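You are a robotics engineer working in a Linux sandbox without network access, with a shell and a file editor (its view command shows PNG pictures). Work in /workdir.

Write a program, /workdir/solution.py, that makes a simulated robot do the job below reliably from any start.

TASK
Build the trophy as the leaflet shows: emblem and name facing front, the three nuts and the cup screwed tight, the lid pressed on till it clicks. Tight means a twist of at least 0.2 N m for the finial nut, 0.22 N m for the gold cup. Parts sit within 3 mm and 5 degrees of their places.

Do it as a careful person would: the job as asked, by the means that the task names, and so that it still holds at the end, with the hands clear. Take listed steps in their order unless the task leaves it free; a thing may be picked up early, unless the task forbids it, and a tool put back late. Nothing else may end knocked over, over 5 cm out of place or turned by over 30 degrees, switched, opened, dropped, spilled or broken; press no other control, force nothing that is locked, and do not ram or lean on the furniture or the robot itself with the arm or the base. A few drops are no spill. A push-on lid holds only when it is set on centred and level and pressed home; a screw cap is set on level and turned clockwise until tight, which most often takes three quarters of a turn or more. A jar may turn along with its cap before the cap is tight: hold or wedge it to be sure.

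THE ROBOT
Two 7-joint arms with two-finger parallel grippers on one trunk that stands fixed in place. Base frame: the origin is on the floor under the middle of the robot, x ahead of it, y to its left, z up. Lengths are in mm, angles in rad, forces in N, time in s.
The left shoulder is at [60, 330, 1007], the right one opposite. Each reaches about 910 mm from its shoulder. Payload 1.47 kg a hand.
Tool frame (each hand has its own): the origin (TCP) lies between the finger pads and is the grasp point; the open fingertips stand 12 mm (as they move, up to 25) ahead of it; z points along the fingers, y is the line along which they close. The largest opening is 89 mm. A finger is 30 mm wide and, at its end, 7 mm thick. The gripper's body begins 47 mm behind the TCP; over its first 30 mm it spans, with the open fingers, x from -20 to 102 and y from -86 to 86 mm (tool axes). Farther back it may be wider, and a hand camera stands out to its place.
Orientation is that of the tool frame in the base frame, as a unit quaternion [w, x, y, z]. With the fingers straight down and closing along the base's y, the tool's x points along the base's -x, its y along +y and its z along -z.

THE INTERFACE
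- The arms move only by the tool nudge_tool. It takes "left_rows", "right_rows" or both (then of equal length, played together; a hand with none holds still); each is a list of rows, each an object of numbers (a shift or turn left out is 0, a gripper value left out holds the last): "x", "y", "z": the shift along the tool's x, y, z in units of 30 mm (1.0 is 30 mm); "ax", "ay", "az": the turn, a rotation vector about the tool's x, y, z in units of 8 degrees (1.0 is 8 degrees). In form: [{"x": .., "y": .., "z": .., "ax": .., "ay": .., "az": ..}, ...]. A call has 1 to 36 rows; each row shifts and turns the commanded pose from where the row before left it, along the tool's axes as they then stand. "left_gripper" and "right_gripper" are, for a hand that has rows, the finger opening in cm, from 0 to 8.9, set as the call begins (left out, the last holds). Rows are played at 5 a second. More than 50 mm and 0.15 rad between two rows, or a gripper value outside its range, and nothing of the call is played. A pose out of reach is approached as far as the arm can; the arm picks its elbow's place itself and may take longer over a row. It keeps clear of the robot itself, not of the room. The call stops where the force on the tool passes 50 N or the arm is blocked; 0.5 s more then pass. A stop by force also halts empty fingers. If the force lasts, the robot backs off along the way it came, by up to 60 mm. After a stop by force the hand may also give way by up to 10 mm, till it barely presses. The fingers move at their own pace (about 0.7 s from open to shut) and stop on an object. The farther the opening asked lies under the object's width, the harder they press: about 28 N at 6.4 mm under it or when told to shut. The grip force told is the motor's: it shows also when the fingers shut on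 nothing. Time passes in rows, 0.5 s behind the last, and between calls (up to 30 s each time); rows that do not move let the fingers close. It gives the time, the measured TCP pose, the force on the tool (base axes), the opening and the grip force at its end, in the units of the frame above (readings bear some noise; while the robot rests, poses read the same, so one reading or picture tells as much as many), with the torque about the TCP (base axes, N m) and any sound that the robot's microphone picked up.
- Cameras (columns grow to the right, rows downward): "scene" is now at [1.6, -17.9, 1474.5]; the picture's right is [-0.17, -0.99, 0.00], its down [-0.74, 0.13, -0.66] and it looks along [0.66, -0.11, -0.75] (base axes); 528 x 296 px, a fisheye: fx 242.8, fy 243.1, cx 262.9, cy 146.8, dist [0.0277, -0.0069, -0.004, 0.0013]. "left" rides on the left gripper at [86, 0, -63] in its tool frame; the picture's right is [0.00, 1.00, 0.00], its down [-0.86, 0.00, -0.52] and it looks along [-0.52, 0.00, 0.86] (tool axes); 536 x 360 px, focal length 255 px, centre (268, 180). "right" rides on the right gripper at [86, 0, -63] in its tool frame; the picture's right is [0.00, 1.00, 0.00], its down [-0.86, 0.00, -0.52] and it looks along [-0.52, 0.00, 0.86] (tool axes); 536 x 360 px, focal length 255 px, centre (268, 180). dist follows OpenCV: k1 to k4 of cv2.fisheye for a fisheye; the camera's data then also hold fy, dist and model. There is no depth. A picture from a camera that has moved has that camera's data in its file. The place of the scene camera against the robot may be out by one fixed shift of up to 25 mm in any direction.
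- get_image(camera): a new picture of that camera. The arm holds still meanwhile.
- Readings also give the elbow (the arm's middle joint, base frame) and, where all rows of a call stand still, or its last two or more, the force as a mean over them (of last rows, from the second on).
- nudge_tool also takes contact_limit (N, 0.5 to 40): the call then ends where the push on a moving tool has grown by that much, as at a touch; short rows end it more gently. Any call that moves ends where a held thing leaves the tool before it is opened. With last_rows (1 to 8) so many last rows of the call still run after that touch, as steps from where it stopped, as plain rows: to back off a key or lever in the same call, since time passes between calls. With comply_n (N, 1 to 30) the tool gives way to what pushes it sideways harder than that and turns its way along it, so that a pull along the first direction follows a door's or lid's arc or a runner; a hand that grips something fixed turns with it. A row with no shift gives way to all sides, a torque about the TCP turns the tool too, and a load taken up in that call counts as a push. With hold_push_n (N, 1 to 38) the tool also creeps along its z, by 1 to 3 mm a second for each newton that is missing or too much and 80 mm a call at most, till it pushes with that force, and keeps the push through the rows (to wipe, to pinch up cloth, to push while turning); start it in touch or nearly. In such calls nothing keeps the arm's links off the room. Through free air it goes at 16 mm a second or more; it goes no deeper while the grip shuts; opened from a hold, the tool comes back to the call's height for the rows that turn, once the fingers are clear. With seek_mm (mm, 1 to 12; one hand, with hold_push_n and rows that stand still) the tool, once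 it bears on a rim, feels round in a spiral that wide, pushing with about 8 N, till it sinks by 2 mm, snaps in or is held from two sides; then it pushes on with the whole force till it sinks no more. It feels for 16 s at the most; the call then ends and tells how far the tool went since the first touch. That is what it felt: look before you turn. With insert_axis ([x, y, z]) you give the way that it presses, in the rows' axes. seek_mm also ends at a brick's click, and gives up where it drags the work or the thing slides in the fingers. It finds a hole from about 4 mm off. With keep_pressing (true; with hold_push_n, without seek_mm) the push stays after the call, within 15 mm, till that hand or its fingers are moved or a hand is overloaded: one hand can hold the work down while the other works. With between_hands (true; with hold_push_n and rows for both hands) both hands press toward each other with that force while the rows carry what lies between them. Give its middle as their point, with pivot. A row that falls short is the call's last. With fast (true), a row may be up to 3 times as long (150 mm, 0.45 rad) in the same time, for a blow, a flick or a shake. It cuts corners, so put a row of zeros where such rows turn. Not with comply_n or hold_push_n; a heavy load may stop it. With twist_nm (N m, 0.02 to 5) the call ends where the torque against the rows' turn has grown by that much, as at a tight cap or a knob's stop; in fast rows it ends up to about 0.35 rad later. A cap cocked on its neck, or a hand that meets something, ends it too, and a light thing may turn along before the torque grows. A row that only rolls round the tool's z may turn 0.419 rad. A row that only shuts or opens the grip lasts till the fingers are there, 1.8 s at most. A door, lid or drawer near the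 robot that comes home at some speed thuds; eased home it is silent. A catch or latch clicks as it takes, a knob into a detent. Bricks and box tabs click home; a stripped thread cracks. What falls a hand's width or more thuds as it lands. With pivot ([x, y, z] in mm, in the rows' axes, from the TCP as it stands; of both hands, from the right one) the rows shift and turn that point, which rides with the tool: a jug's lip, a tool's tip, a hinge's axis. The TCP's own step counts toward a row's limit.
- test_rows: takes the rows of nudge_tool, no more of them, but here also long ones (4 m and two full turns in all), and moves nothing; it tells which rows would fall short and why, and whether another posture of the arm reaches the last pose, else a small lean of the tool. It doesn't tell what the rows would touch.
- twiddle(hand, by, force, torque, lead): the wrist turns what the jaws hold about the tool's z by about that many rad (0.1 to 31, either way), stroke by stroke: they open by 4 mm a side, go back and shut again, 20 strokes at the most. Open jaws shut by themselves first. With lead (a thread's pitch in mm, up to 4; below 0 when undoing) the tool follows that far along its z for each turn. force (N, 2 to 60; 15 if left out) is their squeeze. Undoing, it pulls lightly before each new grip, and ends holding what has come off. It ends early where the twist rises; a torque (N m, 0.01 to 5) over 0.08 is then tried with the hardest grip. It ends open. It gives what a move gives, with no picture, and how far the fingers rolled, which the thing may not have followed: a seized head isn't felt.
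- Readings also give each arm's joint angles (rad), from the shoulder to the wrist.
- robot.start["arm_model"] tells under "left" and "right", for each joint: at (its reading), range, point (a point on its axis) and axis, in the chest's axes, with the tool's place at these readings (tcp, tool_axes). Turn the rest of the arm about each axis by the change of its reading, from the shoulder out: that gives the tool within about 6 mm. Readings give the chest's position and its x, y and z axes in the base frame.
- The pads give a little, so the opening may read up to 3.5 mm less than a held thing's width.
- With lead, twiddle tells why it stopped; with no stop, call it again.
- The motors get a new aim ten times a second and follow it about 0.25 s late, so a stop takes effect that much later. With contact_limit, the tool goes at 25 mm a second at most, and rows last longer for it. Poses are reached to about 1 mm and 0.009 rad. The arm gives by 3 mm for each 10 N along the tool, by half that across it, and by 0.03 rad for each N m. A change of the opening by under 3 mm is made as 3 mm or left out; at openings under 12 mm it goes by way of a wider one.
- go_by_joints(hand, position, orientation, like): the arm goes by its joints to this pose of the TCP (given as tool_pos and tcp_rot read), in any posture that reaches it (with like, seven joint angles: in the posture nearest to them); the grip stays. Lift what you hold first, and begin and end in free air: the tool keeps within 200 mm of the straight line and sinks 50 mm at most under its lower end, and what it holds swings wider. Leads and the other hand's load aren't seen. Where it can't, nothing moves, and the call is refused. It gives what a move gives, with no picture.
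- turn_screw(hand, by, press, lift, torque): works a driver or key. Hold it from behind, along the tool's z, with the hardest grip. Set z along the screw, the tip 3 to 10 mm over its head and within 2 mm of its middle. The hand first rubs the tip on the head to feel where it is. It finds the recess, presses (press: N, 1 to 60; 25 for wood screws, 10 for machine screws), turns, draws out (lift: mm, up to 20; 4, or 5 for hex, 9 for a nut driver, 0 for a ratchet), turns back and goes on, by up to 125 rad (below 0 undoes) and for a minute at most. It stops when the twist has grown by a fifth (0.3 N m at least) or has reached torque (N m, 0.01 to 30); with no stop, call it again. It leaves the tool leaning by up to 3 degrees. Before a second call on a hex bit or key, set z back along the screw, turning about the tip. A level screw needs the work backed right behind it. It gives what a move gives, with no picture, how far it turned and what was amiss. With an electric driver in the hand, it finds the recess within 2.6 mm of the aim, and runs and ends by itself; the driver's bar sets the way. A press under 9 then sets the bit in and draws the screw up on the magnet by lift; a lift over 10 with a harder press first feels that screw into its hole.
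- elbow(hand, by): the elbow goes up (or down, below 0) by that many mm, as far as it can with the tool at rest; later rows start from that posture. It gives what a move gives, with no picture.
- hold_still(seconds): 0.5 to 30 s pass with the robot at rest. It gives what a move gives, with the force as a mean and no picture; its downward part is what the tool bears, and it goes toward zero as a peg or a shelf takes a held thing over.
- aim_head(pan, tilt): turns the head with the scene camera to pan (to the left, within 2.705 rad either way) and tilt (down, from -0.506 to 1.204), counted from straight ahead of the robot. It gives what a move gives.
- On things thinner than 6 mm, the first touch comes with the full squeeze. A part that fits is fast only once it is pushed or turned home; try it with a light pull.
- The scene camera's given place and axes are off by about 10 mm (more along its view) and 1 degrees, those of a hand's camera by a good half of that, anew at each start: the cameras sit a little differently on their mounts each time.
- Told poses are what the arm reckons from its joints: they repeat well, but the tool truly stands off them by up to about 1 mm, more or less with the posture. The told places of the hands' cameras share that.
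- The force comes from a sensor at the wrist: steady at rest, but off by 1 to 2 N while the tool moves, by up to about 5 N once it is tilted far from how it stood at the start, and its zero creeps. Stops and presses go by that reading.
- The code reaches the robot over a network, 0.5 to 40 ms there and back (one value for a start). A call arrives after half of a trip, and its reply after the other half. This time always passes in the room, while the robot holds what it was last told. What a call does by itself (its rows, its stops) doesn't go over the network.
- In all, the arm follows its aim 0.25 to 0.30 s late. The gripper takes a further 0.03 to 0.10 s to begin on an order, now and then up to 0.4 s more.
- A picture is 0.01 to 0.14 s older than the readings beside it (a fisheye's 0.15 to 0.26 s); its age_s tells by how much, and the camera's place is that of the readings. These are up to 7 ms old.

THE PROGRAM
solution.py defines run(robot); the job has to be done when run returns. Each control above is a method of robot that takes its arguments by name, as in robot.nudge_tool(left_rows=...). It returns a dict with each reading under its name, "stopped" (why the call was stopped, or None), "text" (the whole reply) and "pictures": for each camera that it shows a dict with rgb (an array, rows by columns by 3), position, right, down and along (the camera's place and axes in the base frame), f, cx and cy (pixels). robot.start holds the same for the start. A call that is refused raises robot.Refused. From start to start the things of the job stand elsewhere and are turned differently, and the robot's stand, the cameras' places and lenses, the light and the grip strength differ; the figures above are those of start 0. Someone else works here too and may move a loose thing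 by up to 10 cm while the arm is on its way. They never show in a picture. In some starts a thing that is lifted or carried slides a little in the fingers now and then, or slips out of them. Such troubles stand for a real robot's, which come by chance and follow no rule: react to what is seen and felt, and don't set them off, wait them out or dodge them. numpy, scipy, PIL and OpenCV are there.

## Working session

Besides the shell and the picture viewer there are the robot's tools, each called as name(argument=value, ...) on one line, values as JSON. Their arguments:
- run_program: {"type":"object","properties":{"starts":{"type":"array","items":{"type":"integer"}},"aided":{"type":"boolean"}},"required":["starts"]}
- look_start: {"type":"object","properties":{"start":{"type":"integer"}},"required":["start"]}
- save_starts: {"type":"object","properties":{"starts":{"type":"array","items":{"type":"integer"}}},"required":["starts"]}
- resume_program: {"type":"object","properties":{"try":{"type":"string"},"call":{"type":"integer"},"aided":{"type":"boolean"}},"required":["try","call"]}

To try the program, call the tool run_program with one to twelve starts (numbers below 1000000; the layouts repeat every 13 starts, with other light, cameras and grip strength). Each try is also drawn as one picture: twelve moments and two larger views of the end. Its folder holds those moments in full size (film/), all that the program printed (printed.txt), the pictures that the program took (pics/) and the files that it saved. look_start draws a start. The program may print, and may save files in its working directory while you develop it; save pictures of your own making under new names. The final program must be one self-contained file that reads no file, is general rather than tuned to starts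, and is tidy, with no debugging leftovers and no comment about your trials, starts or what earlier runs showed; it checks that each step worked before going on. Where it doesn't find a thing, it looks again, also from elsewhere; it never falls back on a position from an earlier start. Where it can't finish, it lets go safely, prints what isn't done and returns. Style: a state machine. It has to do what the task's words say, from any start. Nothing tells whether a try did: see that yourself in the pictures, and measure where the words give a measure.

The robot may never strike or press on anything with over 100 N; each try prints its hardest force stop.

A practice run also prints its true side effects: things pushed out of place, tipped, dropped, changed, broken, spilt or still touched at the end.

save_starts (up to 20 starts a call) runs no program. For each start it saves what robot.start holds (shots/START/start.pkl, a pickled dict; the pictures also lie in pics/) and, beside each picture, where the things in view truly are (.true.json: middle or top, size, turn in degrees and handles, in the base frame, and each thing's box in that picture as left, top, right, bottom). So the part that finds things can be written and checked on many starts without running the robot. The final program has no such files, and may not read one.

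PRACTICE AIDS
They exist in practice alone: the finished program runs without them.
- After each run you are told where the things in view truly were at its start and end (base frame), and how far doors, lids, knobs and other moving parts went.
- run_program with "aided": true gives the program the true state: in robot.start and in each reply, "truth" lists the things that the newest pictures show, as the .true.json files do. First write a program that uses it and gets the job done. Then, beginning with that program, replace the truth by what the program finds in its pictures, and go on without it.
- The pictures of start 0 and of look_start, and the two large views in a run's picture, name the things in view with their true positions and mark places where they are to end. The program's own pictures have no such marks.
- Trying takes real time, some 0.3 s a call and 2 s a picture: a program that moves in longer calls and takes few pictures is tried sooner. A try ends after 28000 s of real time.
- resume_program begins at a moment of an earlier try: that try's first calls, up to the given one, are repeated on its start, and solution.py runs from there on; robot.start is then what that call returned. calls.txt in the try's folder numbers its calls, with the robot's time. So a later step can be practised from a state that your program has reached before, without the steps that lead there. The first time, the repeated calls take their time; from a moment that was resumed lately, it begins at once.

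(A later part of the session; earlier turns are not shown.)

```bash
cd /workdir; cat src/c_vision.py
```

```text
# ---------------------------------------------------------------- vision

def fingertip(opening):
    """How far the fingertips stand ahead of the TCP: they swing on a parallel linkage."""
    return math.sqrt(55 ** 2 - (opening / 2 - 9) ** 2) - 30


class Mount:
    """The correction to a hand camera's told place, in the camera's own axes."""

    def __init__(self):
        self.pose, self.known = Pose(), False


class View:
    """A hand camera's picture, with the channels in which the parts' edges show."""

    def __init__(self, picture, mount, tool, opening):
        u, _, vt = np.linalg.svd(np.c_[picture['right'], picture['down'], picture['along']])
        self.told, self.mount = Pose(picture['position'], u @ vt), mount
        self.f, self.centre = picture['f'], np.array([picture['cx'], picture['cy']]) - 0.5
        self.tool, self.opening = tool, opening

        rgb = picture['rgb'].astype(np.float32)
        high, low = rgb.max(2), rgb.min(2)
        table = (high - low < 0.25 * high) & (high < 250) & (high > 0.6 * np.percentile(high, 80))
        white = np.median(rgb[table], 0) if table.sum() > 500 else np.full(3, 200, np.float32)
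        rgb = cv2.GaussianBlur(rgb * (200 / white), (0, 0), 0.6)
        r, g, b = rgb.transpose(2, 0, 1)
        light = rgb.max(2)
        yellow = (r + g) / 2 - b
        warmth = yellow / (light + 20)
        green = g - b > 1.08 * (r - b)
        self.masks = {'gold': (warmth > 0.2) & ~green, 'green': (warmth > 0.2) & green,
                      'blue': warmth < -0.14, 'dark': (light < 155) & (abs(warmth) < 0.2),
                      'print': (warmth < 0.05) & (high < 240)}
        self.coloured = self.masks['gold'] & (r - g < 0.85 * (g - b)) | self.masks['green'] | self.masks['blue']
        chroma = yellow / np.sqrt(200 * (light + 20))
        inked = ndimage.grey_closing(np.max([chroma, -1.5 * chroma, (130 - light) / 150], 0), 5)  # gold with blue print
        self.masks['inked'] = inked > 0.1
        self.channels = {'gold': chroma, 'green': chroma, 'blue': -chroma, 'dark': -light / 200, 'inked': inked}
        self.size = light.shape

    @property
    def camera(self):
        return self.told @ self.mount.pose

    def project(self, points):
        local = self.camera.inverse(points)
        return self.centre + self.f * local[..., :2] / np.maximum(local[..., 2:], 5)

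    def ray(self, pixel):
        ray = self.camera.R @ np.append((np.asarray(pixel) - self.centre) / self.f, 1)
        return ray / np.linalg.norm(ray)

    def on_level(self, pixel, z):
        """Where a pixel's ray meets the height z."""
        eye, ray = self.camera.p, self.ray(pixel)
        return eye + ray * (z - eye[2]) / min(ray[2], -0.05)

    def draw(self, solids):
        """The pixels that these convex point sets cover."""
        image = np.zeros(self.size, np.uint8)
        for points in solids:
            hull = cv2.convexHull(np.round(self.project(points) * 16).astype(np.int32))
            cv2.fillConvexPoly(image, hull, 1, shift=4)
        return image > 0

    def fingers(self):
        """The pixels that the fingers may cover."""
        m, half, tip = (1 if self.mount.known else 8), self.opening / 2, fingertip(self.opening)
        return self.draw(self.tool(np.vstack([box((-16 - m, 16 + m), (s * (half - m), s * (half + 8 + m)), [tip + m]),
                                              box((-16 - m, 16 + m), (s * (half - m), s * (half + 20 + m)), [-45])]))
                         for s in (1, -1))

    def hidden(self, covers=(), margin=1):
        """The pixels that the fingers or these solids may cover."""
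        return cv2.dilate((self.fingers() | self.draw(covers)).view(np.uint8), np.ones((2 * margin + 1,) * 2)) > 0

    def fingertips(self):
        """The two fingers' ends as a thing, to be held against the picture."""
        half = self.opening / 2
        solids = [(tint, box((-x, x), (s * (half + y0), s * (half + y1)), zs)) for s in (1, -1)
                  for tint, x, y0, y1, zs in (('dark', 14, 0, 2, (1.1, 30)), ('dark', 16.1, 2, 7, (1.8, 30)),
                                              (None, 16, 2, 13, (15, 60)), (None, 16, -1, 13, (27, 60)))]
        return Thing(Shape('fingertips', solids), self.tool @ Pose(fingertip(self.opening) * Z, turn(X, 180)))

    def sample(self, image, pixels):
        return ndimage.map_coordinates(image, [pixels[..., 1], pixels[..., 0]], order=1, mode='nearest')

    def contains(self, pixels, margin=3):
        return ((pixels > margin) & (pixels < np.array(self.size[::-1]) - 1 - margin)).all(-1)


class Edges:
    """A thing's outline in one view, each point matched to the nearest edge of its colour."""

    SHRINK = {'gold': 0.8, 'green': 0.8, 'blue': 1.2, 'dark': 0, 'inked': 0.6}  # px by which blur draws an edge inward

    def __init__(self, view, thing, hidden, span):
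        shape = thing.shape
        pieces = shape.solids + shape.holes
        hulls = [self.hull(view, thing.pose(points)) for _, points in pieces]
        eye = thing.pose.inverse(view.camera.p)
        found = []
        for i, (tint, points) in enumerate(pieces):
            is_hole = i >= len(shape.solids)
            if tint is None or (is_hole and (eye[2] - points[0, 2]) * (points[0, 2] - 0.1) < 0):
                continue
            local, normals = self.along(points, *hulls[i])
            pixels = view.project(thing.pose(local))
            seen = view.contains(pixels) & (view.sample(hidden, pixels) < 0.1)
            for j, (other, solid) in enumerate(shape.solids):
                covers = solid[:, 2].max() > points[:, 2].max() + 1 or (other == tint and not is_hole)
                if j != i and covers:
                    seen &= ~self.inside(hulls[j][1], pixels, 1.5 if other != tint else 0.5)
            shrunk = pixels[seen] - normals[seen] * (0.6 if is_hole else self.SHRINK[tint])
            offsets, strength = self.search(view, view.channels[tint], shrunk, normals[seen],
                                            min(span, 4) if is_hole else span)
            found.append((local[seen], normals[seen], pixels[seen] + offsets[:, None] * normals[seen],
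                          offsets, strength, np.full(seen.sum(), is_hole)))
        columns = map(np.concatenate, zip(*found))
        self.local, self.normals, self.pixels, self.offsets, self.strength, self.of_hole = columns
        self.weights = np.clip((self.strength - 0.015) / 0.03, 0, 1)

    @staticmethod
    def hull(view, points):
        pixels = view.project(points)
        order = cv2.convexHull(pixels.astype(np.float32), returnPoints=False, clockwise=False)[:, 0]
        return order, pixels[order]

    @staticmethod
    def along(points, order, corners):
        """Evenly spaced points on a hull, with their outward normals in the picture."""
        sides = np.roll(corners, -1, 0) - corners
        lengths = np.linalg.norm(sides, axis=1) + 1e-9
        ends = np.cumsum(lengths)
        at = np.linspace(0, ends[-1], int(np.clip(ends[-1] / 2, 12, 160)), endpoint=False)
        k = np.searchsorted(ends, at, side='right')
        share = (1 - (ends[k] - at) / lengths[k])[:, None]
        local = points[order[k]] * (1 - share) + points[np.roll(order, -1)[k]] * share
        return local, sides[k][:, ::-1] * (1, -1) / lengths[k, None]

    @staticmethod
    def inside(corners, pixels, margin):
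        sides = np.roll(corners, -1, 0) - corners
        normals = sides[:, ::-1] * (1, -1) / (np.linalg.norm(sides, axis=1)[:, None] + 1e-9)
        return (pixels @ normals.T - (corners * normals).sum(1)).max(1) < margin

    @staticmethod
    def search(view, channel, pixels, normals, span):
        """The steepest fall of the channel along each normal, to a fraction of a pixel."""
        steps = np.arange(-span - 1.5, span + 1.6, 0.5)
        profile = view.sample(channel, pixels[:, None] + normals[:, None] * steps[:, None])
        fall = ndimage.gaussian_filter1d((profile[:, :-2] - profile[:, 2:]), 1, axis=1)
        a, b, c, steps = fall[:, :-2], fall[:, 1:-1], fall[:, 2:], steps[2:-2]
        peaks = b * ((b >= a) & (b >= c))
        best = np.arange(len(pixels)), (peaks / (1 + (steps / (1.5 * span)) ** 2)).argmax(1)
        fraction = np.clip((a - c)[best] / np.minimum((a - 2 * b + c)[best], -1e-6), -1, 1)
        return steps[best[1]] + 0.25 * fraction, peaks[best]

    def response(self):
        """How much edge lies near the outline."""
        return (np.minimum(self.strength, 0.12) * np.where(self.of_hole, 3, 1)).sum()

    def agreement(self):
        """The share of the visible outline that lies on an edge, and how many points are visible."""
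        outer = ~self.of_hole
        return ((abs(self.offsets) < 1.3) & (self.weights > 0.3) & outer).sum() / max(outer.sum(), 1), outer.sum()


def freedom(x=0, y=0, z=0, rx=0, ry=0, rz=0, axes=np.eye(3)):
    """The motions that a fit may give a thing, each scaled by its likely size (mm, degrees)."""
    sizes = np.array([x, y, z, *np.radians([rx, ry, rz])])
    return (np.kron(np.eye(2), axes) * sizes)[:, sizes > 0]


def jacobian(view, points, normals, about):
    """Misfit of outline points across their edges, and its change with a twist about a point."""
    camera = view.camera
    q = camera.inverse(points)
    slope = np.c_[normals, -(normals * q[:, :2]).sum(1) / q[:, 2]] * (view.f / q[:, 2:]) @ camera.R.T
    return np.c_[slope, np.cross(points - about, slope)]


def fit(views, things, freedoms, spans=(6, 3, 2, 2), covers=(), mount=None):
    """Moves the things (and a camera's mount, if given) till their outlines lie on the views' edges.

    Returns, for each thing, the share of its outline that matches and the number of points seen.
    """
    hidden = [view.hidden(covers).astype(np.float32) for view in views]
    starts = np.cumsum([0] + [f.shape[1] for f in freedoms])
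    count = starts[-1] + (6 if mount else 0)
    mount_sizes = np.array([4, 4, 4, 0.012, 0.012, 0.012])
    moved = np.zeros(count)
    for span in (*spans, None):
        matches = [(view, i, thing, Edges(view, thing, mask, span or 2)) for view, mask in zip(views, hidden)
                   for i, thing in enumerate(things) if view.contains(view.project(thing.middle), -60)]
        if span is None:
            break
        if mount:
            matches += [(view, None, tips, Edges(view, tips, 0 * hidden[0], 1.5 * span))
                        for view, tips in ((view, view.fingertips()) for view in views)]
        for _ in range(3):
            H, g = np.eye(count), moved.copy()
            for view, i, thing, edges in matches:
                points = thing.pose(edges.local)
                misfit = ((view.project(points) - edges.pixels) * edges.normals).sum(1)
                J = np.zeros((len(misfit), count))
                if i is not None:
                    J[:, starts[i]:starts[i + 1]] = jacobian(view, points, edges.normals, thing.middle) @ freedoms[i]
                if mount:
                    J[:, -6:] = (-jacobian(view, points, edges.normals, view.camera.p)
                                 @ np.kron(np.eye(2), view.camera.R) * mount_sizes)
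                w = edges.weights / (1 + (misfit / (0.3 * span)) ** 2)
                H += J.T @ (J * w[:, None])
                g += J.T @ (w * misfit)
            step = -np.linalg.solve(H, g)
            moved += step
            for i, thing in enumerate(things):
                twist = freedoms[i] @ step[starts[i]:starts[i + 1]]
                thing.pose = thing.pose.twisted(twist[:3], twist[3:], thing.middle)
            if mount:
                twist = step[-6:] * mount_sizes
                mount.pose = mount.pose @ Pose().twisted(twist[:3], twist[3:], np.zeros(3))
    tally = np.zeros((len(things), 2))
    for _, i, _, edges in matches:
        share, seen = edges.agreement()
        tally[i] += share * seen, seen
    return [(float(good / max(seen, 1)), int(seen)) for good, seen in tally]


def on_table(thing):
    return freedom(x=5, y=5, rz=8 if thing.shape.period or thing.pose.lean > 1 else 0)


class Blob:
    """A patch of one tint in a view, to which shapes can be held."""

    def __init__(self, view, pixels, blind):
        self.view, self.pixels, self.blind = view, pixels, blind
        self.area, self.centre = self.measure(pixels)

    @staticmethod
    def measure(pixels):
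        m = cv2.moments(pixels.view(np.uint8), True)
        return m['m00'], np.array([m['m10'], m['m01']]) / max(m['m00'], 1)

    def overlap(self, thing):
        """Shared area over joint area, the ratio of the areas, and the centre of the thing's patch."""
        patch = self.view.draw(map(thing.pose, thing.shape.marks)) & ~self.blind
        area, centre = self.measure(patch)
        shared = np.count_nonzero(patch & self.pixels)
        return shared / (area + self.area - shared), area / self.area, centre

    def match(self, shape, table):
        """The shape, standing where it covers this blob best, and how well; None if it doesn't suit."""
        view, level = self.view, table + np.vstack(shape.marks)[:, 2].mean()
        whole = len(shape.marks) == len(shape.solids)
        foot = view.on_level(self.centre, level) * (1, 1, 0) + table * Z
        best, thing = 0.5 if whole else 0.3, None
        for yaw in range(-90, 90, 15) if shape.period and whole else [0]:
            trial = Thing(shape, upright(foot, yaw))
            _, ratio, centre = self.overlap(trial)
            if not 0.3 < ratio < 3.3:
                break
            trial.pose.p += view.on_level(self.centre, level) - view.on_level(centre, level)
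            overlap = self.overlap(trial)[0]
            if overlap > best:
                best, thing = overlap, trial
        if thing is None or coverage(thing, {view: self.blind}) < 0.55:
            return None
        if not whole:
            fit([view], [thing], [freedom(x=5, y=5)], spans=(8, 4) if shape is DECK else (3,))
            thing = best_turned(thing, {view: self.blind})
        (share, seen), = fit([view], [thing], [on_table(thing)], spans=(7, 4, 2))
        score = (share + (self.overlap(thing)[0] if whole else coverage(thing, {view: self.blind}))) / 2
        return (score + (not whole), thing) if seen >= 20 and score > 0.7 else None


def best_turned(thing, blinds):
    """The standing thing, turned as its edges show it; `blinds` gives the views, each with its hidden pixels."""
    hidden = {view: blind.astype(np.float32) for view, blind in blinds.items()}
    return max(all_ways_round(thing, 5),
               key=lambda trial: sum(Edges(view, trial, hidden[view], 3).response() for view in hidden))


def coverage(thing, blinds):
    """The share of the thing's visible pixels that have one of its tints."""
    tinted = visible = 0
    for view, blind in blinds.items():
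        patch = view.draw(thing.pose(points) for tint, points in thing.shape.solids if tint) & ~blind
        tinted += np.count_nonzero(patch & np.any([view.masks[tint] for tint in thing.shape.tints], 0))
        visible += np.count_nonzero(patch)
    return tinted / max(visible, 1)


def detect(view, shapes, table, covers=()):
    """What stands on the table in this view, as (score, thing), the best reading of each blob."""
    blind, found = view.hidden(covers, 3 if covers else 0), []
    for tint in {shape.tint for shape in shapes}:
        mask = cv2.morphologyEx((view.masks[tint] & ~blind).view(np.uint8), cv2.MORPH_CLOSE, np.ones((3, 3)))
        for contour in cv2.findContours(mask, cv2.RETR_EXTERNAL, cv2.CHAIN_APPROX_SIMPLE)[0]:
            if cv2.contourArea(contour) < 90:
                continue
            blob = Blob(view, (cv2.drawContours(np.zeros_like(mask), [contour], -1, 1, -1) > 0) & ~blind, blind)
            readings = filter(None, (blob.match(shape, table) for shape in shapes if shape.tint == tint))
            found += sorted(readings, key=lambda reading: -reading[0])[:1]
    return found


def gather(views, shapes, table, covers=()):
    """The things that the views show: (thing, {view: where that view alone puts it}), the surest first."""
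    groups = []
    sightings = [(score, thing, view) for view in views for score, thing in detect(view, shapes, table, covers)]
    for _, thing, view in sorted(sightings, key=lambda sighting: -sighting[0]):
        for first, places in groups:
            if first.shape is thing.shape and view not in places and flat(first.middle - thing.middle) < 24:
                places[view] = thing.middle
                break
        else:
            groups.append((thing, {view: thing.middle}))
    return groups


def calibrate(views, table):
    """Sets a hand camera's mount so that its views agree. Returns the table's height, None if they don't."""
    mount = views[0].mount
    groups = [group for group in gather(views, LAID_OUT, table) if len(group[1]) > 1 and group[0].shape in LANDMARKS]
    if len(groups) < 3:
        return None
    sights = [(view, i, view.project(p)) for i, (_, places) in enumerate(groups) for view, p in places.items()]
    middles = np.array([thing.middle for thing, _ in groups])

    def misfit(x):
        mount.pose = Pose().twisted(x[:3], x[3:6] / 300, np.zeros(3))
        points = middles + np.c_[x[6:].reshape(-1, 2), np.zeros(len(middles))]
        return np.concatenate([view.project(points[i]) - pixel for view, i, pixel in sights] + [x / 8])

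    x = least_squares(misfit, np.zeros(6 + 2 * len(groups)), loss='soft_l1').x
    misfit(x)
    things = [Thing(thing.shape, thing.pose.shifted((*shift, 0)))
              for (thing, _), shift in zip(groups, x[6:].reshape(-1, 2))]
    scores = fit(views, things, [freedom(x=5, y=5, z=3)] * len(things), spans=(5, 4, 3, 2), mount=mount)
    things = [thing for thing, (share, _) in zip(things, scores) if share > 0.65]
    if len(things) < 3:
        return None
    mount.known = True
    level = np.median([thing.pose.p[2] for thing in things])
    table = level if abs(level - table) > 4 else table
    for thing in things:
        thing.pose.p[2] = table
    fit(views, things, [freedom(x=5, y=5)] * len(things), spans=(2, 2), mount=mount)
    return table


def survey(views, shapes, table, covers=()):
    """The things on which two or more views agree, the best first; none of them overlap."""
    rated = []
    for thing, places in gather(views, shapes, table, covers):
        fit(list(places), [thing], [on_table(thing)], spans=(3, 2), covers=covers)
        (share, _), = fit(views, [thing], [on_table(thing)], spans=(2,), covers=covers)
        if share > 0.4 and len(places) > 1:
            rated.append((share + 0.05 * min(len(places), 4) + (thing.shape in (BASE, DECK)), thing))
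    things = []
    for _, thing in sorted(rated, key=lambda pair: -pair[0]):
        if all(flat(thing.middle - other.middle) > (70 if other.shape in (BASE, DECK) else 20) for other in things):
            thing.pose = upright(thing.pose.p, wrap(thing.pose.yaw, thing.shape.period or 1))
            things.append(thing)
    return things


def shows(views, thing, covers=(), least=1.15):
    """Says whether the views show the thing at its place, and sets that place right if so."""
    trial = Thing(thing.shape, thing.pose)
    (share, seen), = fit(views, [trial], [on_table(thing)], covers=covers)
    there = seen > 15 and share + coverage(trial, {view: view.hidden(covers) for view in views}) > least
    if there:
        thing.pose = trial.pose
    return there


def strays(view, zone, known):
    """Says whether the view shows something coloured in a zone of the table, other than the known solids."""
    tinted = np.any([view.masks[tint] for tint in ('gold', 'green', 'blue')], 0)
    odd = tinted & view.draw([zone]) & ~view.hidden(known, 6)
    return np.count_nonzero(cv2.erode(odd.view(np.uint8), np.ones((4, 4)))) > 40


def lean_in_slot(view, seat):
    """By how many degrees the name plate leans back, from where its gold ends against the dark base."""
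    xs = np.arange(-12, 12, 0.2)
    pixels = view.project(seat(box(xs, range(-20, 21, 2), [PLATE.height])))
    gold = view.sample(view.channels['gold'], pixels).reshape(len(xs), -1).mean(1)
    edge = xs[gold >= 0.7 * gold[-1] + 0.3 * gold.max()].max(initial=xs[0])
    return math.degrees((edge - PLATE.points[:, 0].max()) / PLATE.height)


# ---------------------------------------------------------------- finding what has fallen or been moved

def coloured_solids(things):
    return [thing.pose(points) for thing in things for tint, points in thing.shape.solids
            if tint != 'dark' and thing.shape is not HOLDER]


def clues(views, known, points):
    """The places among these points at which the views agree on something coloured and unknown, the clearest first."""
    coloured, solids = coloured_solids(known), [solid for thing in known for solid in thing.solids]
    votes = np.zeros((2, len(points)))
    for view in views:
        pixels = view.project(points)
        inside = view.contains(pixels)
        columns, rows = np.round(pixels[inside]).astype(int).T
        votes[0, inside] += (view.coloured & ~view.hidden(coloured, 3))[rows, columns]
        votes[1, inside] += ~(view.coloured | view.hidden(solids))[rows, columns]
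    likely = (votes[0] >= 2) & (votes[0] >= 3 * votes[1])
    points, weights, places = points[likely], (votes[0] - 1.5 * votes[1])[likely] ** 3, []
    while len(points):
        distances = np.linalg.norm((points - points[weights.argmax()]) * (1, 1, 0.5), axis=1)
        near = distances < 30
        places.append((weights[near].sum(), np.average(points[near], 0, weights[near])))
        points, weights = points[distances > 55], weights[distances > 55]
    return [place for weight, place in sorted(places, key=lambda entry: -entry[0]) if weight > 40]


def blob_near(view, spot, covers):
    """The coloured patch that a view shows round a spot."""
    blind = view.hidden(covers, 2)
    mask = cv2.morphologyEx((view.coloured & ~blind).view(np.uint8), cv2.MORPH_CLOSE, np.ones((3, 3)))
    mask = cv2.morphologyEx(ndimage.binary_fill_holes(mask).view(np.uint8), cv2.MORPH_OPEN, np.ones((3, 3)))
    labels = ndimage.label(mask)[0]
    near = labels[view.draw([lathe((22, -10), (22, 10), at=spot)])]
    return Blob(view, np.isin(labels, near[near > 0]) & ~blind, blind)


def crossing(views, pixels):
    """The point that lies nearest to the rays through a pixel of each view."""
    across = [np.eye(3) - np.outer(ray, ray) for ray in map(View.ray, views, pixels)]
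    return np.linalg.solve(sum(across), sum(A @ view.camera.p for A, view in zip(across, views)))


def attitudes(shape):
    leans = (0, 20) if shape is DECK else range(0, 91 if shape.reversible else 181, 30)
    for lean, roll in itertools.product(leans, range(0, 180, 45) if shape.period == 180 else [0]):
        for yaw in range(0, 360, 20) if lean % 180 else range(0, 45, 15) if shape.period == 180 else [0]:
            yield turn(Z, yaw) @ turn(Y, lean) @ turn(Z, roll)


def plain_rests(thing, table):
    """The poses near the thing's in which it stands upright or lies flat."""
    shape, pose, (x, y, _) = thing.shape, thing.pose, thing.middle
    if pose.lean < 45:
        return [upright((x, y, level), pose.yaw) for level in [pose.p[2]] * int(thing.bottom > table + 4) + [table]]
    if shape.reversible and pose.lean > 70:
        return [laid(shape, np.array([x, y, table]), turn(Z, bearing(pose.R[:, 2])) @ turn(Y, 90))]
    return []


def examine(views, spot, shapes, known, table, least):
    """The one of these shapes, in whatever attitude, that the views show near a spot; None if none scores enough."""
    covers = coloured_solids(known)
    blobs = [blob for blob in (blob_near(view, spot, covers) for view in views) if blob.area > 60]
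    if len(blobs) < 2:
        return None
    seeing = [blob.view for blob in blobs]
    centre = crossing(seeing, [blob.centre for blob in blobs])

    def centred(thing):
        seen_at = crossing(seeing, [blob.overlap(thing)[2] for blob in blobs])
        return Thing(thing.shape, thing.pose.shifted(np.clip(centre - seen_at, -20, 20)))

    def overlap(thing):
        return np.mean([blob.overlap(thing)[0] for blob in blobs])

    def rated(thing, free):
        (share, _), = fit(views, [thing], [free], spans=(10, 7, 4, 3, 2), covers=covers)
        if thing.bottom > table + 2.5 and supports.query(thing.skin)[0].min() > 4:  # nothing floats
            thing.pose = thing.pose.shifted((table - thing.bottom) * Z)
            (share, _), = fit(views, [thing], [on_table(thing)], spans=(4, 2), covers=covers)
        return (share + overlap(thing)) / 2 - 0.03 * max(table - 2 - thing.bottom, 0), thing

    readings, supports = [], cKDTree(np.vstack([thing.skin for thing in known]))
    for shape in shapes:
        middle = np.vstack([skin(points) for points in shape.marks]).mean(0)
        trials = sorted((centred(Thing(shape, Pose(centre - R @ middle, R))) for R in attitudes(shape)), key=overlap)
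        best_of_lean = {round(trial.pose.lean): trial for trial in trials[:-5]}
        readings += [rated(trial, freedom(5, 5, 5, 15, 15, 15)) for trial in [*best_of_lean.values(), *trials[-5:]]]
    score, thing = max(readings, key=lambda reading: reading[0])
    if thing.shape.reversible and thing.pose.lean > 90:
        thing = thing.flipped(X)
    for pose in plain_rests(thing, table):
        resting = Thing(thing.shape, pose)
        if thing.shape is DECK:
            resting = best_turned(resting, {blob.view: blob.blind for blob in blobs})
        resting_score = rated(resting, on_table(resting))[0]
        if resting_score > score - 0.06:
            score, thing = resting_score, resting
    if not thing.shape.period:
        thing.pose = Pose(thing.pose.p, turn(Z, bearing(thing.pose.R[:, 2])) @ turn(Y, thing.pose.lean))
    if thing.bottom < table + 2.5:
        thing.pose = thing.pose.shifted((table - thing.bottom) * Z)
    if thing.shape.face is not None:
        thing = max(thing, thing.flipped(Z), key=lambda trial: faces_show(views, trial))
    return thing if score > least else None


def faces_show(views, thing):
    """How far the views bear out that the thing's front is where it is taken to be, and not at its back."""
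    evidence = 0
    for view, (side, sign) in itertools.product(views, ((thing, 1), (thing.flipped(Z), -1))):
        face = side.pose(thing.shape.face)
        if (view.camera.p - face[0]) @ side.pose.R[:, 0] < 0:
            patch = view.draw([face]) & ~view.hidden()
            printed, plain = (np.count_nonzero(patch & view.masks[tint]) for tint in ('print', 'gold'))
            evidence += sign * (3 * printed - plain)
    return evidence
```

```bash
cd /workdir; cat src/e_plan.py
```

```text
# ---------------------------------------------------------------- the leaflet

class Grip:
    """A way to hold a part: its width there, the fingertips' height on it, and how the hand may stand to it.

    `bearings` are the hand's azimuths against the part's own axes, None if any will do.
    `square` tells that the fingers turn the part square to themselves; `play` is how far they open to let go.
    """

    def __init__(self, width, low, tilts, bearings=None, square=False, play=10):
        self.width, self.low, self.tilts = width, low, tilts
        self.bearings, self.square, self.play = bearings, square, play
        self.opening, self.margin = min(width + 18, 89), 3  # on the way there; the least room round the hand

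    def tool(self, part, azimuth, tilt):
        back, R = np.clip(tilt / 3.5, -8, 8), pointing(azimuth, tilt)
        height = self.low + (16 - abs(back)) * abs(math.sin(math.radians(tilt)))
        return Pose(part.p + height * Z - R @ (-back, 0, fingertip(self.width)), R)

    def tilted(self, tilts):
        return Grip(self.width, self.low, tilts, self.bearings, self.square, self.play)


class Clasp(Grip):
    """A way to hold a part however it lies: about a point of its axis, closing across that axis or along it.

    `lean` is how far from upright the part may be let go, and still come to stand.
    """

    def __init__(self, width, height, lean=0, bearings=range(0, 360, 15), lengthwise=False):
        super().__init__(width, height, range(-180, 180, 10), (0, 180) if lengthwise else bearings, square=True)
        self.centre, self.lean, self.axes = height * Z, lean, turn(X, 90 * lengthwise)
        self.opening = min(width + (28 if width > 50 else 16), 89)
        aside, depth = np.array(list(itertools.product((0, 6, -6, 10, -10, 13, -13, 15, -15), (10, 7, 5, 3, 1.2)))).T
        self.offsets = np.c_[aside, 0 * aside, fingertip(width) - depth]  # where that point may lie between the pads
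        self.firmness = np.minimum(16 - abs(aside), 7) + np.minimum(depth, 7)

    def narrowed(self):
        """The same hold for tight places."""
        clasp = copy.copy(self)
        clasp.opening, clasp.margin, clasp.tilts = self.width + 8, 1, range(-180, 180, 5)
        return clasp


MILD, ANY = (0, 8, 16, 24, 32), (0, 8, 16, 24, 32, 40, 44, 48, -12, -24)
GRIPS = {PLATE: Grip(4.2, 16, [0], (-90, 90), square=True),
         MEDALLION: Grip(9, 48, [0], (-90, 90), square=True, play=6),
         RING: Grip(35, 1.5, MILD),
         GREEN_COLUMN: Grip(26, 44, MILD),
         BLUE_COLUMN: Grip(26, 44, MILD),
         DECK: Grip(33.5, 12.5, MILD),
         NUT: Grip(25.7, 3, [0]),
         STEM: Grip(30.8, 1.5, MILD),
         COLLAR: Grip(29, 1.5, MILD),
         CUP: Grip(60.8, 45, [0], [*range(60, 121, 15), *range(-120, -59, 15)], play=17),
         LID: Grip(14.6, 18.5, MILD)}
SHIFTING_GRIPS = {shape: grip.tilted(ANY) for shape, grip in GRIPS.items() if shape is not PLATE}
SHIFTING_GRIPS[MEDALLION] = Grip(42, 26, ANY, (0, 180), square=True)
SHIFTING_GRIPS[CUP] = Grip(60.8, 50, ANY, [*range(45, 136, 9), *range(-135, -44, 9)])
COLUMN_CLASPS = Clasp(26, 56), Clasp(26, 42), Clasp(26, 25), Clasp(69.8, 35, lengthwise=True)
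CLASPS = {PLATE: [Clasp(4.2, 26, 0, (-90, 90)), *(Clasp(80, height, 0, (0, 180)) for height in (20, 32))],
          MEDALLION: [Clasp(9, 50, 0, (-90, 90)), Clasp(42, 35.7, 10, (0, 180)), Clasp(22, 9, 10, (0, 90, 180, 270))],
          RING: [Clasp(35, 6, 50), Clasp(11.7, 6, lengthwise=True)],
          GREEN_COLUMN: COLUMN_CLASPS,
          BLUE_COLUMN: COLUMN_CLASPS,
          DECK: [Clasp(33.5, 22.5, 10)],
          NUT: [Clasp(25.7, 7, 40)],
          STEM: [Clasp(30.8, 3, 30)],
          COLLAR: [Clasp(29, 5, 50), Clasp(9.7, 5, lengthwise=True)],
          CUP: [Clasp(60.8, 56, 10), Clasp(60.8, 64.5, 10)],
          LID: [Clasp(60.4, 6.5, 50), Clasp(14.6, 26, 20)]}


class Step:
    """One part to fit. `seat` is its place on the base; `entry` is how far above that it meets its rod, slot or thread.

    `drop` is how far above the seat the hand has to stop; `yaws` are the turns at which the part may be set on.
    """

    def __init__(self, where, shape, seat, entry, drop=0, yaws=range(-165, 166, 15), finish='slide'):
        self.name, self.shape, self.seat = f'{where} {shape.name}'.strip(), shape, np.array(seat, float)
        self.entry, self.drop, self.yaws, self.finish = entry, drop, yaws, finish


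def on_rods(tier, shapes, height, **details):
    return [Step(f'{tier} {where}'.strip(), shape, rod + height * Z, ROD_TOP - height, **details)
            for where, shape, rod in zip(('rear', 'right', 'left'), shapes, RODS)]


STEPS = [Step('', PLATE, (SLOT_X, 0, SLAB_TOP), 7.5, yaws=[0], finish='slot'),
         Step('', MEDALLION, (0, 0, SLAB_TOP), 7.5, drop=1.5, yaws=[0], finish='slot'),
         *on_rods('lower', [RING] * 3, SLAB_TOP, drop=48),
         *on_rods('', [GREEN_COLUMN, BLUE_COLUMN, BLUE_COLUMN], 41),
         *on_rods('upper', [RING] * 3, 111),
         Step('', DECK, 123 * Z, 18, yaws=(0, 120, -120)),
         *on_rods('', [NUT] * 3, DECK_TOP, drop=8.5, yaws=[160], finish='screw'),
         Step('', STEM, 147.5 * Z, 43.5),
         Step('', COLLAR, 173.3 * Z, 17.7),
         Step('', CUP, 183 * Z, 8, drop=8, yaws=[34], finish='screw'),
         Step('', LID, 244.2 * Z, 4.8, finish='press')]


# ---------------------------------------------------------------- planning

WORK = np.array([635, -56, 0])  # where the base is within an upright hand's reach, and still wholly on the table
FRONT, RIGHT, LEFT = 546, -630, 590  # the table's edges
PICK_HOVER, SEAT_HOVER = 55, 14


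class Bench:
    """What is known of the table: the base with the parts fitted to it, the loose things, the leaflet behind."""

    def __init__(self):
        self.table, self.base, self.fitted, self.loose = 740, None, [], []
        self.seated = False  # the next step's part has been left at its seat
        self.drags = 0  # how often the base has been drawn toward the work place
        self.deck_shift = np.zeros(3)  # the deck has some play on the rods
        self.passing = []  # things that are about where they are taken to be, and have yet to be looked at
        self.last_held = {}  # for each kind, its pose when it last left the fingers
        self.failures = []  # the stances of plans that went wrong
        self.dead_ends = []  # the spots that were searched in vain
        self.ys = np.arange(-60, 520, 12)
        self.back = np.full(len(self.ys), 765.0)  # up to this x, the table is known to be free of the leaflet

    @property
    def step(self):
        return STEPS[len(self.fitted)]

    def seat(self, step, yaw=0):
        on_deck = step.seat[2] > 120 and flat(step.seat) < 1
        return (self.base.pose @ upright(step.seat, yaw)).shifted(self.deck_shift * on_deck)

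    @property
    def trophy(self):
        return [self.base] + [Thing(step.shape, self.seat(step)) for step in self.fitted] if self.base else []

    @property
    def on_seat(self):
        return [Thing(self.step.shape, self.seat(self.step, self.step.yaws[0]))] if self.seated else []

    @property
    def known(self):
        return self.trophy + self.on_seat + self.loose

    def solids(self, things=None):
        return [points for thing in (self.known if things is None else things) for points in thing.solids]

    def obstacles(self, without=None):
        leaflet = [np.c_[self.back + 0.55 * h, self.ys, np.full(len(self.ys), self.table + h)]
                   for h in range(0, 300, 12)]
        handles = [way for part in self.trophy + self.on_seat if part.shape is CUP for way in all_ways_round(part, 20)]
        things = self.known + self.passing + handles
        return np.vstack(leaflet + [thing.skin for thing in things if thing is not without])

    def surroundings(self, thing):
        """The obstacles that rise above the level on which a thing rests."""
        points = self.obstacles(thing)
        return points[points[:, 2] > thing.bottom + 0.2]

    def depth(self, y):
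        """The x up to which the table is known to be free of the leaflet."""
        return np.interp(y, self.ys, self.back, left=2000)

    def missing(self):
        """The kinds of which not every one is accounted for."""
        shapes = [thing.shape for thing in self.trophy + self.loose]
        return [kind for kind, count in KIT.items() if shapes.count(kind) < count]

    def lacking(self):
        return [kind for kind in self.missing() if kind is not HOLDER]

    def add(self, thing):
        """Takes over a thing that has been found; says whether one of its kind was missing."""
        x, y, _ = thing.middle
        if thing.shape is FULL_HOLDER:
            return self.add(Thing(HOLDER, thing.pose)) and self.add(Thing(PLATE, thing.pose.shifted(6 * Z)))
        if thing.shape not in self.missing() or not (FRONT - 15 < x < 1000 and RIGHT < y < LEFT + 90):
            return False
        if self.in_holder(thing):
            thing.pose.p[2] = self.table + 6
        for level in self.table + SLAB_TOP, self.table + DECK_TOP:
            if abs(thing.bottom - level) < 3:
                thing.pose = thing.pose.shifted((level - thing.bottom) * Z)
        if thing.shape is PLATE and thing.pose.lean > 45 and PLATE in self.last_held:  # it topples over its long edge
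            thing = max(thing, thing.flipped(X), key=lambda plate: plate.pose.R[:, 1] @ self.last_held[PLATE].R[:, 1])
        if thing.shape is BASE:
            self.base = thing
        else:
            self.loose.append(thing)
            self.back = np.maximum(self.back, x + 25 - 0.35 * abs(self.ys - y))
        return True

    def in_holder(self, thing):
        return thing.shape is PLATE and thing.pose.lean < 1 and any(
            flat(thing.pose.p - holder.pose.p) < 6 for holder in self.spares(HOLDER))

    def confirm(self, views, thing, covers=()):
        """Says whether the views show a loose thing at its place, and sets that place right if so."""
        if not self.in_holder(thing):
            return shows(views, thing, covers)
        whole = Thing(FULL_HOLDER, thing.pose.shifted(-6 * Z))
        there = shows(views, whole, covers)
        thing.pose = whole.pose.shifted(6 * Z)
        return there

    def forget(self, thing):
        self.loose = [other for other in self.loose if other is not thing]

    def doubt(self, thing):
        """Has a loose thing looked for anew."""
        if thing in self.loose:
            self.forget(thing)
            self.passing = [thing]

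    def review(self, views):
        """Drops the things that the views no longer show, and adds the missing ones that can only stand upright."""
        known = self.known

        def stays(thing):
            others = [other for other in known if other is not thing and other.shape not in (BASE, DECK, HOLDER)]
            return self.confirm(views, thing, self.solids(others))

        self.loose = list(filter(stays, self.loose))
        if self.base and not self.fitted and not self.seated and not stays(self.base):
            self.base = None
        kinds = [kind for kind in self.missing() if kind in (BASE, HOLDER)] if known else LAID_OUT
        if HOLDER in kinds and PLATE in self.missing():
            kinds.append(FULL_HOLDER)
        for thing in survey(views, kinds, self.table, coloured_solids(self.trophy + self.loose)):
            self.add(thing)

    def resting_places(self):
        """Points just above the table, and all over the trophy."""
        table = box(np.arange(FRONT - 5, 960, 5), np.arange(RIGHT, LEFT + 90, 5), self.table + np.array([3, 12, 21]))
        span = np.arange(-100, 101, 5)
        return np.vstack([table, self.base.pose(box(span, span, np.arange(33, 160, 9)))])

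    def spares(self, shape):
        return [thing for thing in self.loose if thing.shape is shape]

    def fallen(self):
        return [thing for thing in self.loose if thing.pose.lean > 1 or thing.pose.p[2] > self.table + 8]

    def neighbours(self, thing):
        """The loose things that stand close to this one, the nearest first."""
        tree = cKDTree(thing.skin[:, :2])
        gaps = {other: tree.query(other.skin[:, :2])[0].min() for other in self.loose if other is not thing}
        return sorted((other for other in gaps if gaps[other] < 40), key=gaps.get)

    def zone(self, centre, radius):
        """A round patch of the table, short of the leaflet."""
        points = lathe((radius, self.table), at=centre * (1, 1, 0))
        points[:, 0] = np.minimum(points[:, 0], self.depth(points[:, 1]))
        return points

    @property
    def base_placed(self):
        """Whether the base stands near enough to the work place; the last few millimetres are hard to take out."""
        off = max(flat((self.base.pose.p - WORK) * (1, 0.5, 0)), abs(self.base.pose.yaw))
        return bool(self.fitted) or off < min(2 + self.drags, 6)

    def sweep(self):
        """The corners of the base where it stands and at the work place."""
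        corners = box((-88, 82), (-81, 81), [0])
        return np.vstack([self.base.pose(corners), corners + WORK + self.table * Z])

    def sweep_gap(self, points):
        sides = ConvexHull(self.sweep()[:, :2]).equations
        return (points[..., :2] @ sides[:, :2].T + sides[:, 2]).max(-1)

    def in_the_way(self):
        """The loose things that the base would push, or that would be hard to take from beside the trophy."""
        return [thing for thing in self.loose if self.sweep_gap(thing.skin).min() < (-2 if thing.shape is DECK else 10)
                or flat(thing.pose.p - WORK) < 138]

    def free_spots(self, thing, arm):
        """Places for a thing that leave room round it and that the arm reaches with an upright hand, the best first."""
        radius = thing.shape.radius
        spots = box(np.arange(FRONT, 780, 15), np.arange(RIGHT, 500, 15), [self.table])
        gaps = cKDTree(self.obstacles(thing)[:, :2]).query(spots[:, :2])[0]
        gaps = np.min([gaps, spots[:, 0] - FRONT, spots[:, 1] - RIGHT], 0) - radius
        merits = np.minimum(gaps, 45) - 0.05 * np.linalg.norm(spots - thing.pose.p, axis=1)
        apart = (np.linalg.norm((spots - WORK)[:, :2], axis=1) > 150 + radius) & (self.sweep_gap(spots) > 35 + radius)
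        for i in np.argsort(-merits):
            if apart[i] and gaps[i] > 15 and arm.slack(Pose(spots[i] + 150 * Z, pointing(0))) > 15:
                yield spots[i]

    def route(self, arm, goal, opening):
        """The lowest clear way to a pose, as the poses of its rise and those of the rest."""
        points = self.obstacles()
        tree = cKDTree(points) if arm.load else None
        hanging = arm.load.skin if arm.load else box((-16, 16), (-50, 50), [25])

        def gap(poses, width):
            gaps = [arm.room(pose, width, points) for pose in poses]
            gaps += [tree.query(pose(hanging), distance_upper_bound=25)[0].min() for pose in poses if tree]
            return min(gaps, default=25)

        best, tried = (4, None), None
        for height in range(40 if arm.load else 85, 400, 15):
            lifts = [max(self.table + height - end(hanging)[:, 2].min(), 0) for end in (arm.aim, goal)]
            if lifts == tried:
                continue
            tried, first, last = lifts, arm.aim.shifted(lifts[0] * Z), goal.shifted(lifts[1] * Z)
            rise, over, fall = ([arm.within_reach(pose) for pose in arm.line(b, step, a)] if needed else []
                                for a, b, step, needed in ((arm.aim, first, 22, lifts[0]), (first, last, 30, True),
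                                                           (last, goal, 22, lifts[1])))
            least = min(gap(over, max(opening, arm.opening)), gap(rise, arm.opening) + 9, gap(fall, opening) + 9)
            if least > best[0]:
                best = least, (rise, over + fall)
            if least > 12:
                break
        if best[1] is None:
            raise Trouble(f'there is no clear way for the {arm.name} hand')
        return best[1]


class Plan:
    """How an arm takes a thing, and where it takes it: to a step's seat, or to a spot on the table in some attitude."""

    def __init__(self, arm, thing, grip, tool, attitude=np.eye(3)):
        self.arm, self.thing, self.grip, self.attitude = arm, thing, grip, attitude
        self.step = self.place = None
        any_way_round = not thing.shape.period and not isinstance(grip, Clasp)
        self.facing = upright((0, 0, 0), (azimuth_of(tool) - thing.pose.yaw) * any_way_round)
        self.hold = tool.inverse @ self.part
        self.stance = thing.shape, arm, round(tilt_of(tool.R) / 8), round(azimuth_of(tool) / 30)

    @property
    def part(self):
        """The part's pose where it is; a round one that stands counts as facing the hand's way."""
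        return self.thing.pose @ self.facing

    @property
    def tool(self):
        return self.part @ self.hold.inverse

    @property
    def manner(self):
        """What all plans share that hold the part alike."""
        return self.arm, self.thing.shape, *np.round(self.hold.R, 2).flat


def feasible(bench, options):
    """Of the options (effort, plan), those within reach: the ones with ample room first, and among them the easiest."""
    rated = []
    for effort, plan in options:
        arm, tool = plan.arm, plan.tool
        slack = min(arm.slack(tool), arm.slack(tool.shifted(PICK_HOVER * Z)))
        if slack > 1:
            effort += (0.08 * abs(azimuth_of(tool) - arm.radial(tool.p)) + max(12 - slack, 0)
                       + 0.05 * abs(tool.p[1] - arm.shoulder[1]) + 0.1 * flat(plan.part.p - WORK)
                       + 5 * bench.failures.count(plan.stance))
            rated.append((effort, plan))
    obstacles, tight = functools.cache(bench.surroundings), []
    for _, plan in sorted(rated, key=lambda entry: entry[0]):
        tools = [plan.tool.shifted(h * Z) for h in (0, 28, PICK_HOVER)]
        gap = min(plan.arm.room(tool, plan.grip.opening, obstacles(plan.thing)) for tool in tools)
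        if gap > 13:
            yield plan
        elif gap > plan.grip.margin:
            tight.append((gap - bench.failures.count(plan.stance), plan))
    for _, plan in sorted(tight, key=lambda entry: -entry[0]):
        yield plan


def picks(arms, things, grip):
    """The options for taking one of these standing things."""
    for thing, arm, tilt in itertools.product(things, arms, grip.tilts):
        for azimuth in [thing.pose.yaw + b for b in grip.bearings] if grip.bearings else range(-165, 166, 15):
            yield abs(tilt), Plan(arm, thing, grip, grip.tool(thing.pose, azimuth, tilt))


def rightings(bench, arms, thing, clasps, stand):
    """The options for taking a fallen thing so that it can be stood up or, if not `stand`, be laid on its side."""
    shape, points, floor = thing.shape, thing.skin, thing.bottom
    lying = thing.pose.lean if abs(thing.pose.lean - 90) < 20 else 90

    def passes(tool, clasp):
        return clearance(tool, clasp.width + 8, points) > 0.5 and all(
            clearance(tool.shifted(h * Z), clasp.opening, points) > 1.5 for h in (0, 10, 20, 35))

    for clasp in clasps:
        for aside, angle in itertools.product(clasp.bearings, clasp.tilts):
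            grasp = clasp.axes @ pointing(aside, angle)  # the tool's axes in the part's
            first = thing.pose.R @ grasp
            if abs(first[2, 1]) > 0.55 or not -36 < tilt_of(first) < 82:
                continue
            ways = {}
            for last in (pointing(0, tilt) for tilt in range(-30, 81, 10)):
                place = laid(shape, bench.table * Z, last @ grasp.T)
                if place.lean > clasp.lean + 1 if stand else abs(place.lean - lying) > 6:
                    continue
                effort = (tilt_of(first) ** 2 + tilt_of(last) ** 2) / 150
                effort += 0.3 * place.lean * stand + 60 * abs(first[2, 1])
                spare = np.min([pose(clasp.centre)[2] - clasp.offsets @ R[2] - underhang(R, clasp.width) - level
                                for pose, R, level in ((thing.pose, first, floor), (place, last, bench.table))], 0)
                for i in np.flatnonzero(spare > 0.4):
                    way = effort - 3 * clasp.firmness[i], i, place.R
                    ways[clasp.offsets[i, 0]] = min(way, ways.get(clasp.offsets[i, 0], way), key=lambda w: w[0])
            for effort, i, attitude in sorted(ways.values(), key=lambda w: w[0]):
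                tool = Pose(thing.pose(clasp.centre) - first @ clasp.offsets[i], first)
                if passes(tool, clasp):
                    yield from ((effort, Plan(arm, thing, clasp, tool, attitude)) for arm in arms)
                    break


def landing(arm, hold, opening, places, heights, obstacles):
    """The best of these poses for a held part that has to pass through the heights above it; None if none will do."""
    best = -np.inf, None
    for place in places:
        tools = [(place @ hold.inverse).shifted(h * Z) for h in heights]
        slack = min(map(arm.slack, tools))
        if slack > 0:
            gap = min(arm.room(tool, opening, obstacles) for tool in tools)
            merit = min(gap, 12) + min(slack, 12) / 2 - 0.03 * abs(azimuth_of(tools[0]) - arm.radial(place.p))
            if gap > 1 and merit > best[0]:
                best = merit, place
    return best[1]


def first_with_place(plans, place_for):
    """The first of the plans for which a place is found; None if there is none."""
    failed = set()
    for plan in plans:
        if plan.manner not in failed:
            plan.place = place_for(plan)
            if plan.place:
                return plan
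            failed.add(plan.manner)
    return None


def plan_step(bench, arms, step, spares):
    """A plan that takes a spare part straight to the step's seat."""
    grip, seats = GRIPS[step.shape], [bench.seat(step, yaw) for yaw in step.yaws]

    def seat_for(plan):
        plan.step = step
        return landing(plan.arm, plan.hold, grip.width + grip.play, seats, (step.drop, step.entry + SEAT_HOVER),
                       bench.obstacles(plan.thing))

    def wound_back(options):  # the wrist needs room to turn the part, and should have it from the time it takes it
        for effort, plan in options:
            azimuth = plan.hold.inverse.yaw + step.yaws[0]
            if azimuth > 0:
                yield effort + 0.15 * abs(azimuth - azimuth_of(plan.tool)), plan

    options = picks(arms, spares, grip)
    return first_with_place(feasible(bench, wound_back(options) if step.finish == 'screw' else options), seat_for)


def spot_for(bench, arms, plan):
    """Where the plan's part can be set down, handy for what is to be done with it next; None if nowhere."""
    arm, thing, obstacles = plan.arm, plan.thing, bench.obstacles(plan.thing)
    home = arms[1] if thing.shape in (DECK, NUT, STEM, COLLAR, CUP, LID) else arms[0]

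    def any_way(*_):
        return range(-180, 180, 20)

    def top_aside(spot, user):  # the top of a lying part points to where a hand can lean over to take it
        hands = [Pose(spot + 25 * Z, pointing(user.radial(spot) + aside, -30))
                 for aside in (-100, -70, -40, 40, 70, 100)]
        return [azimuth_of(hand) - bearing(plan.attitude[:, 2]) for hand in hands
                if user.slack(hand.shifted(70 * Z)) > 5 and user.room(hand, 89, obstacles) > 10]

    users = [home] + [arm] * (isinstance(plan.grip, Clasp) and arm is not home)
    for yaws, user in itertools.product([top_aside] * (Pose(R=plan.attitude).lean > 60) + [any_way], users):
        for spot in itertools.islice(bench.free_spots(thing, user), 50):
            places = [laid(thing.shape, spot, turn(Z, yaw) @ plan.attitude) for yaw in yaws(spot, user)]
            place = landing(arm, plan.hold, plan.grip.opening, places, (0, PICK_HOVER), obstacles)
            if place:
                return place
    return None


def plan_shift(bench, arms, things):
    """A plan that sets one of these standing things down at a handier place."""
    plans = (plan for thing in things if thing.shape in SHIFTING_GRIPS and thing not in bench.fallen()
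             for plan in feasible(bench, picks(arms, [thing], SHIFTING_GRIPS[thing.shape])))
    return first_with_place(plans, functools.partial(spot_for, bench, arms))


def plan_righting(bench, arms, thing):
    """A plan that stands a fallen thing up, or else lays it down so that it can be stood up next."""
    wide = CLASPS[thing.shape]
    plans = (plan for stand in (True, False) for clasps in (wide, map(Clasp.narrowed, wide))
             for plan in feasible(bench, rightings(bench, arms, thing, clasps, stand)))
    return first_with_place(plans, functools.partial(spot_for, bench, arms))
```

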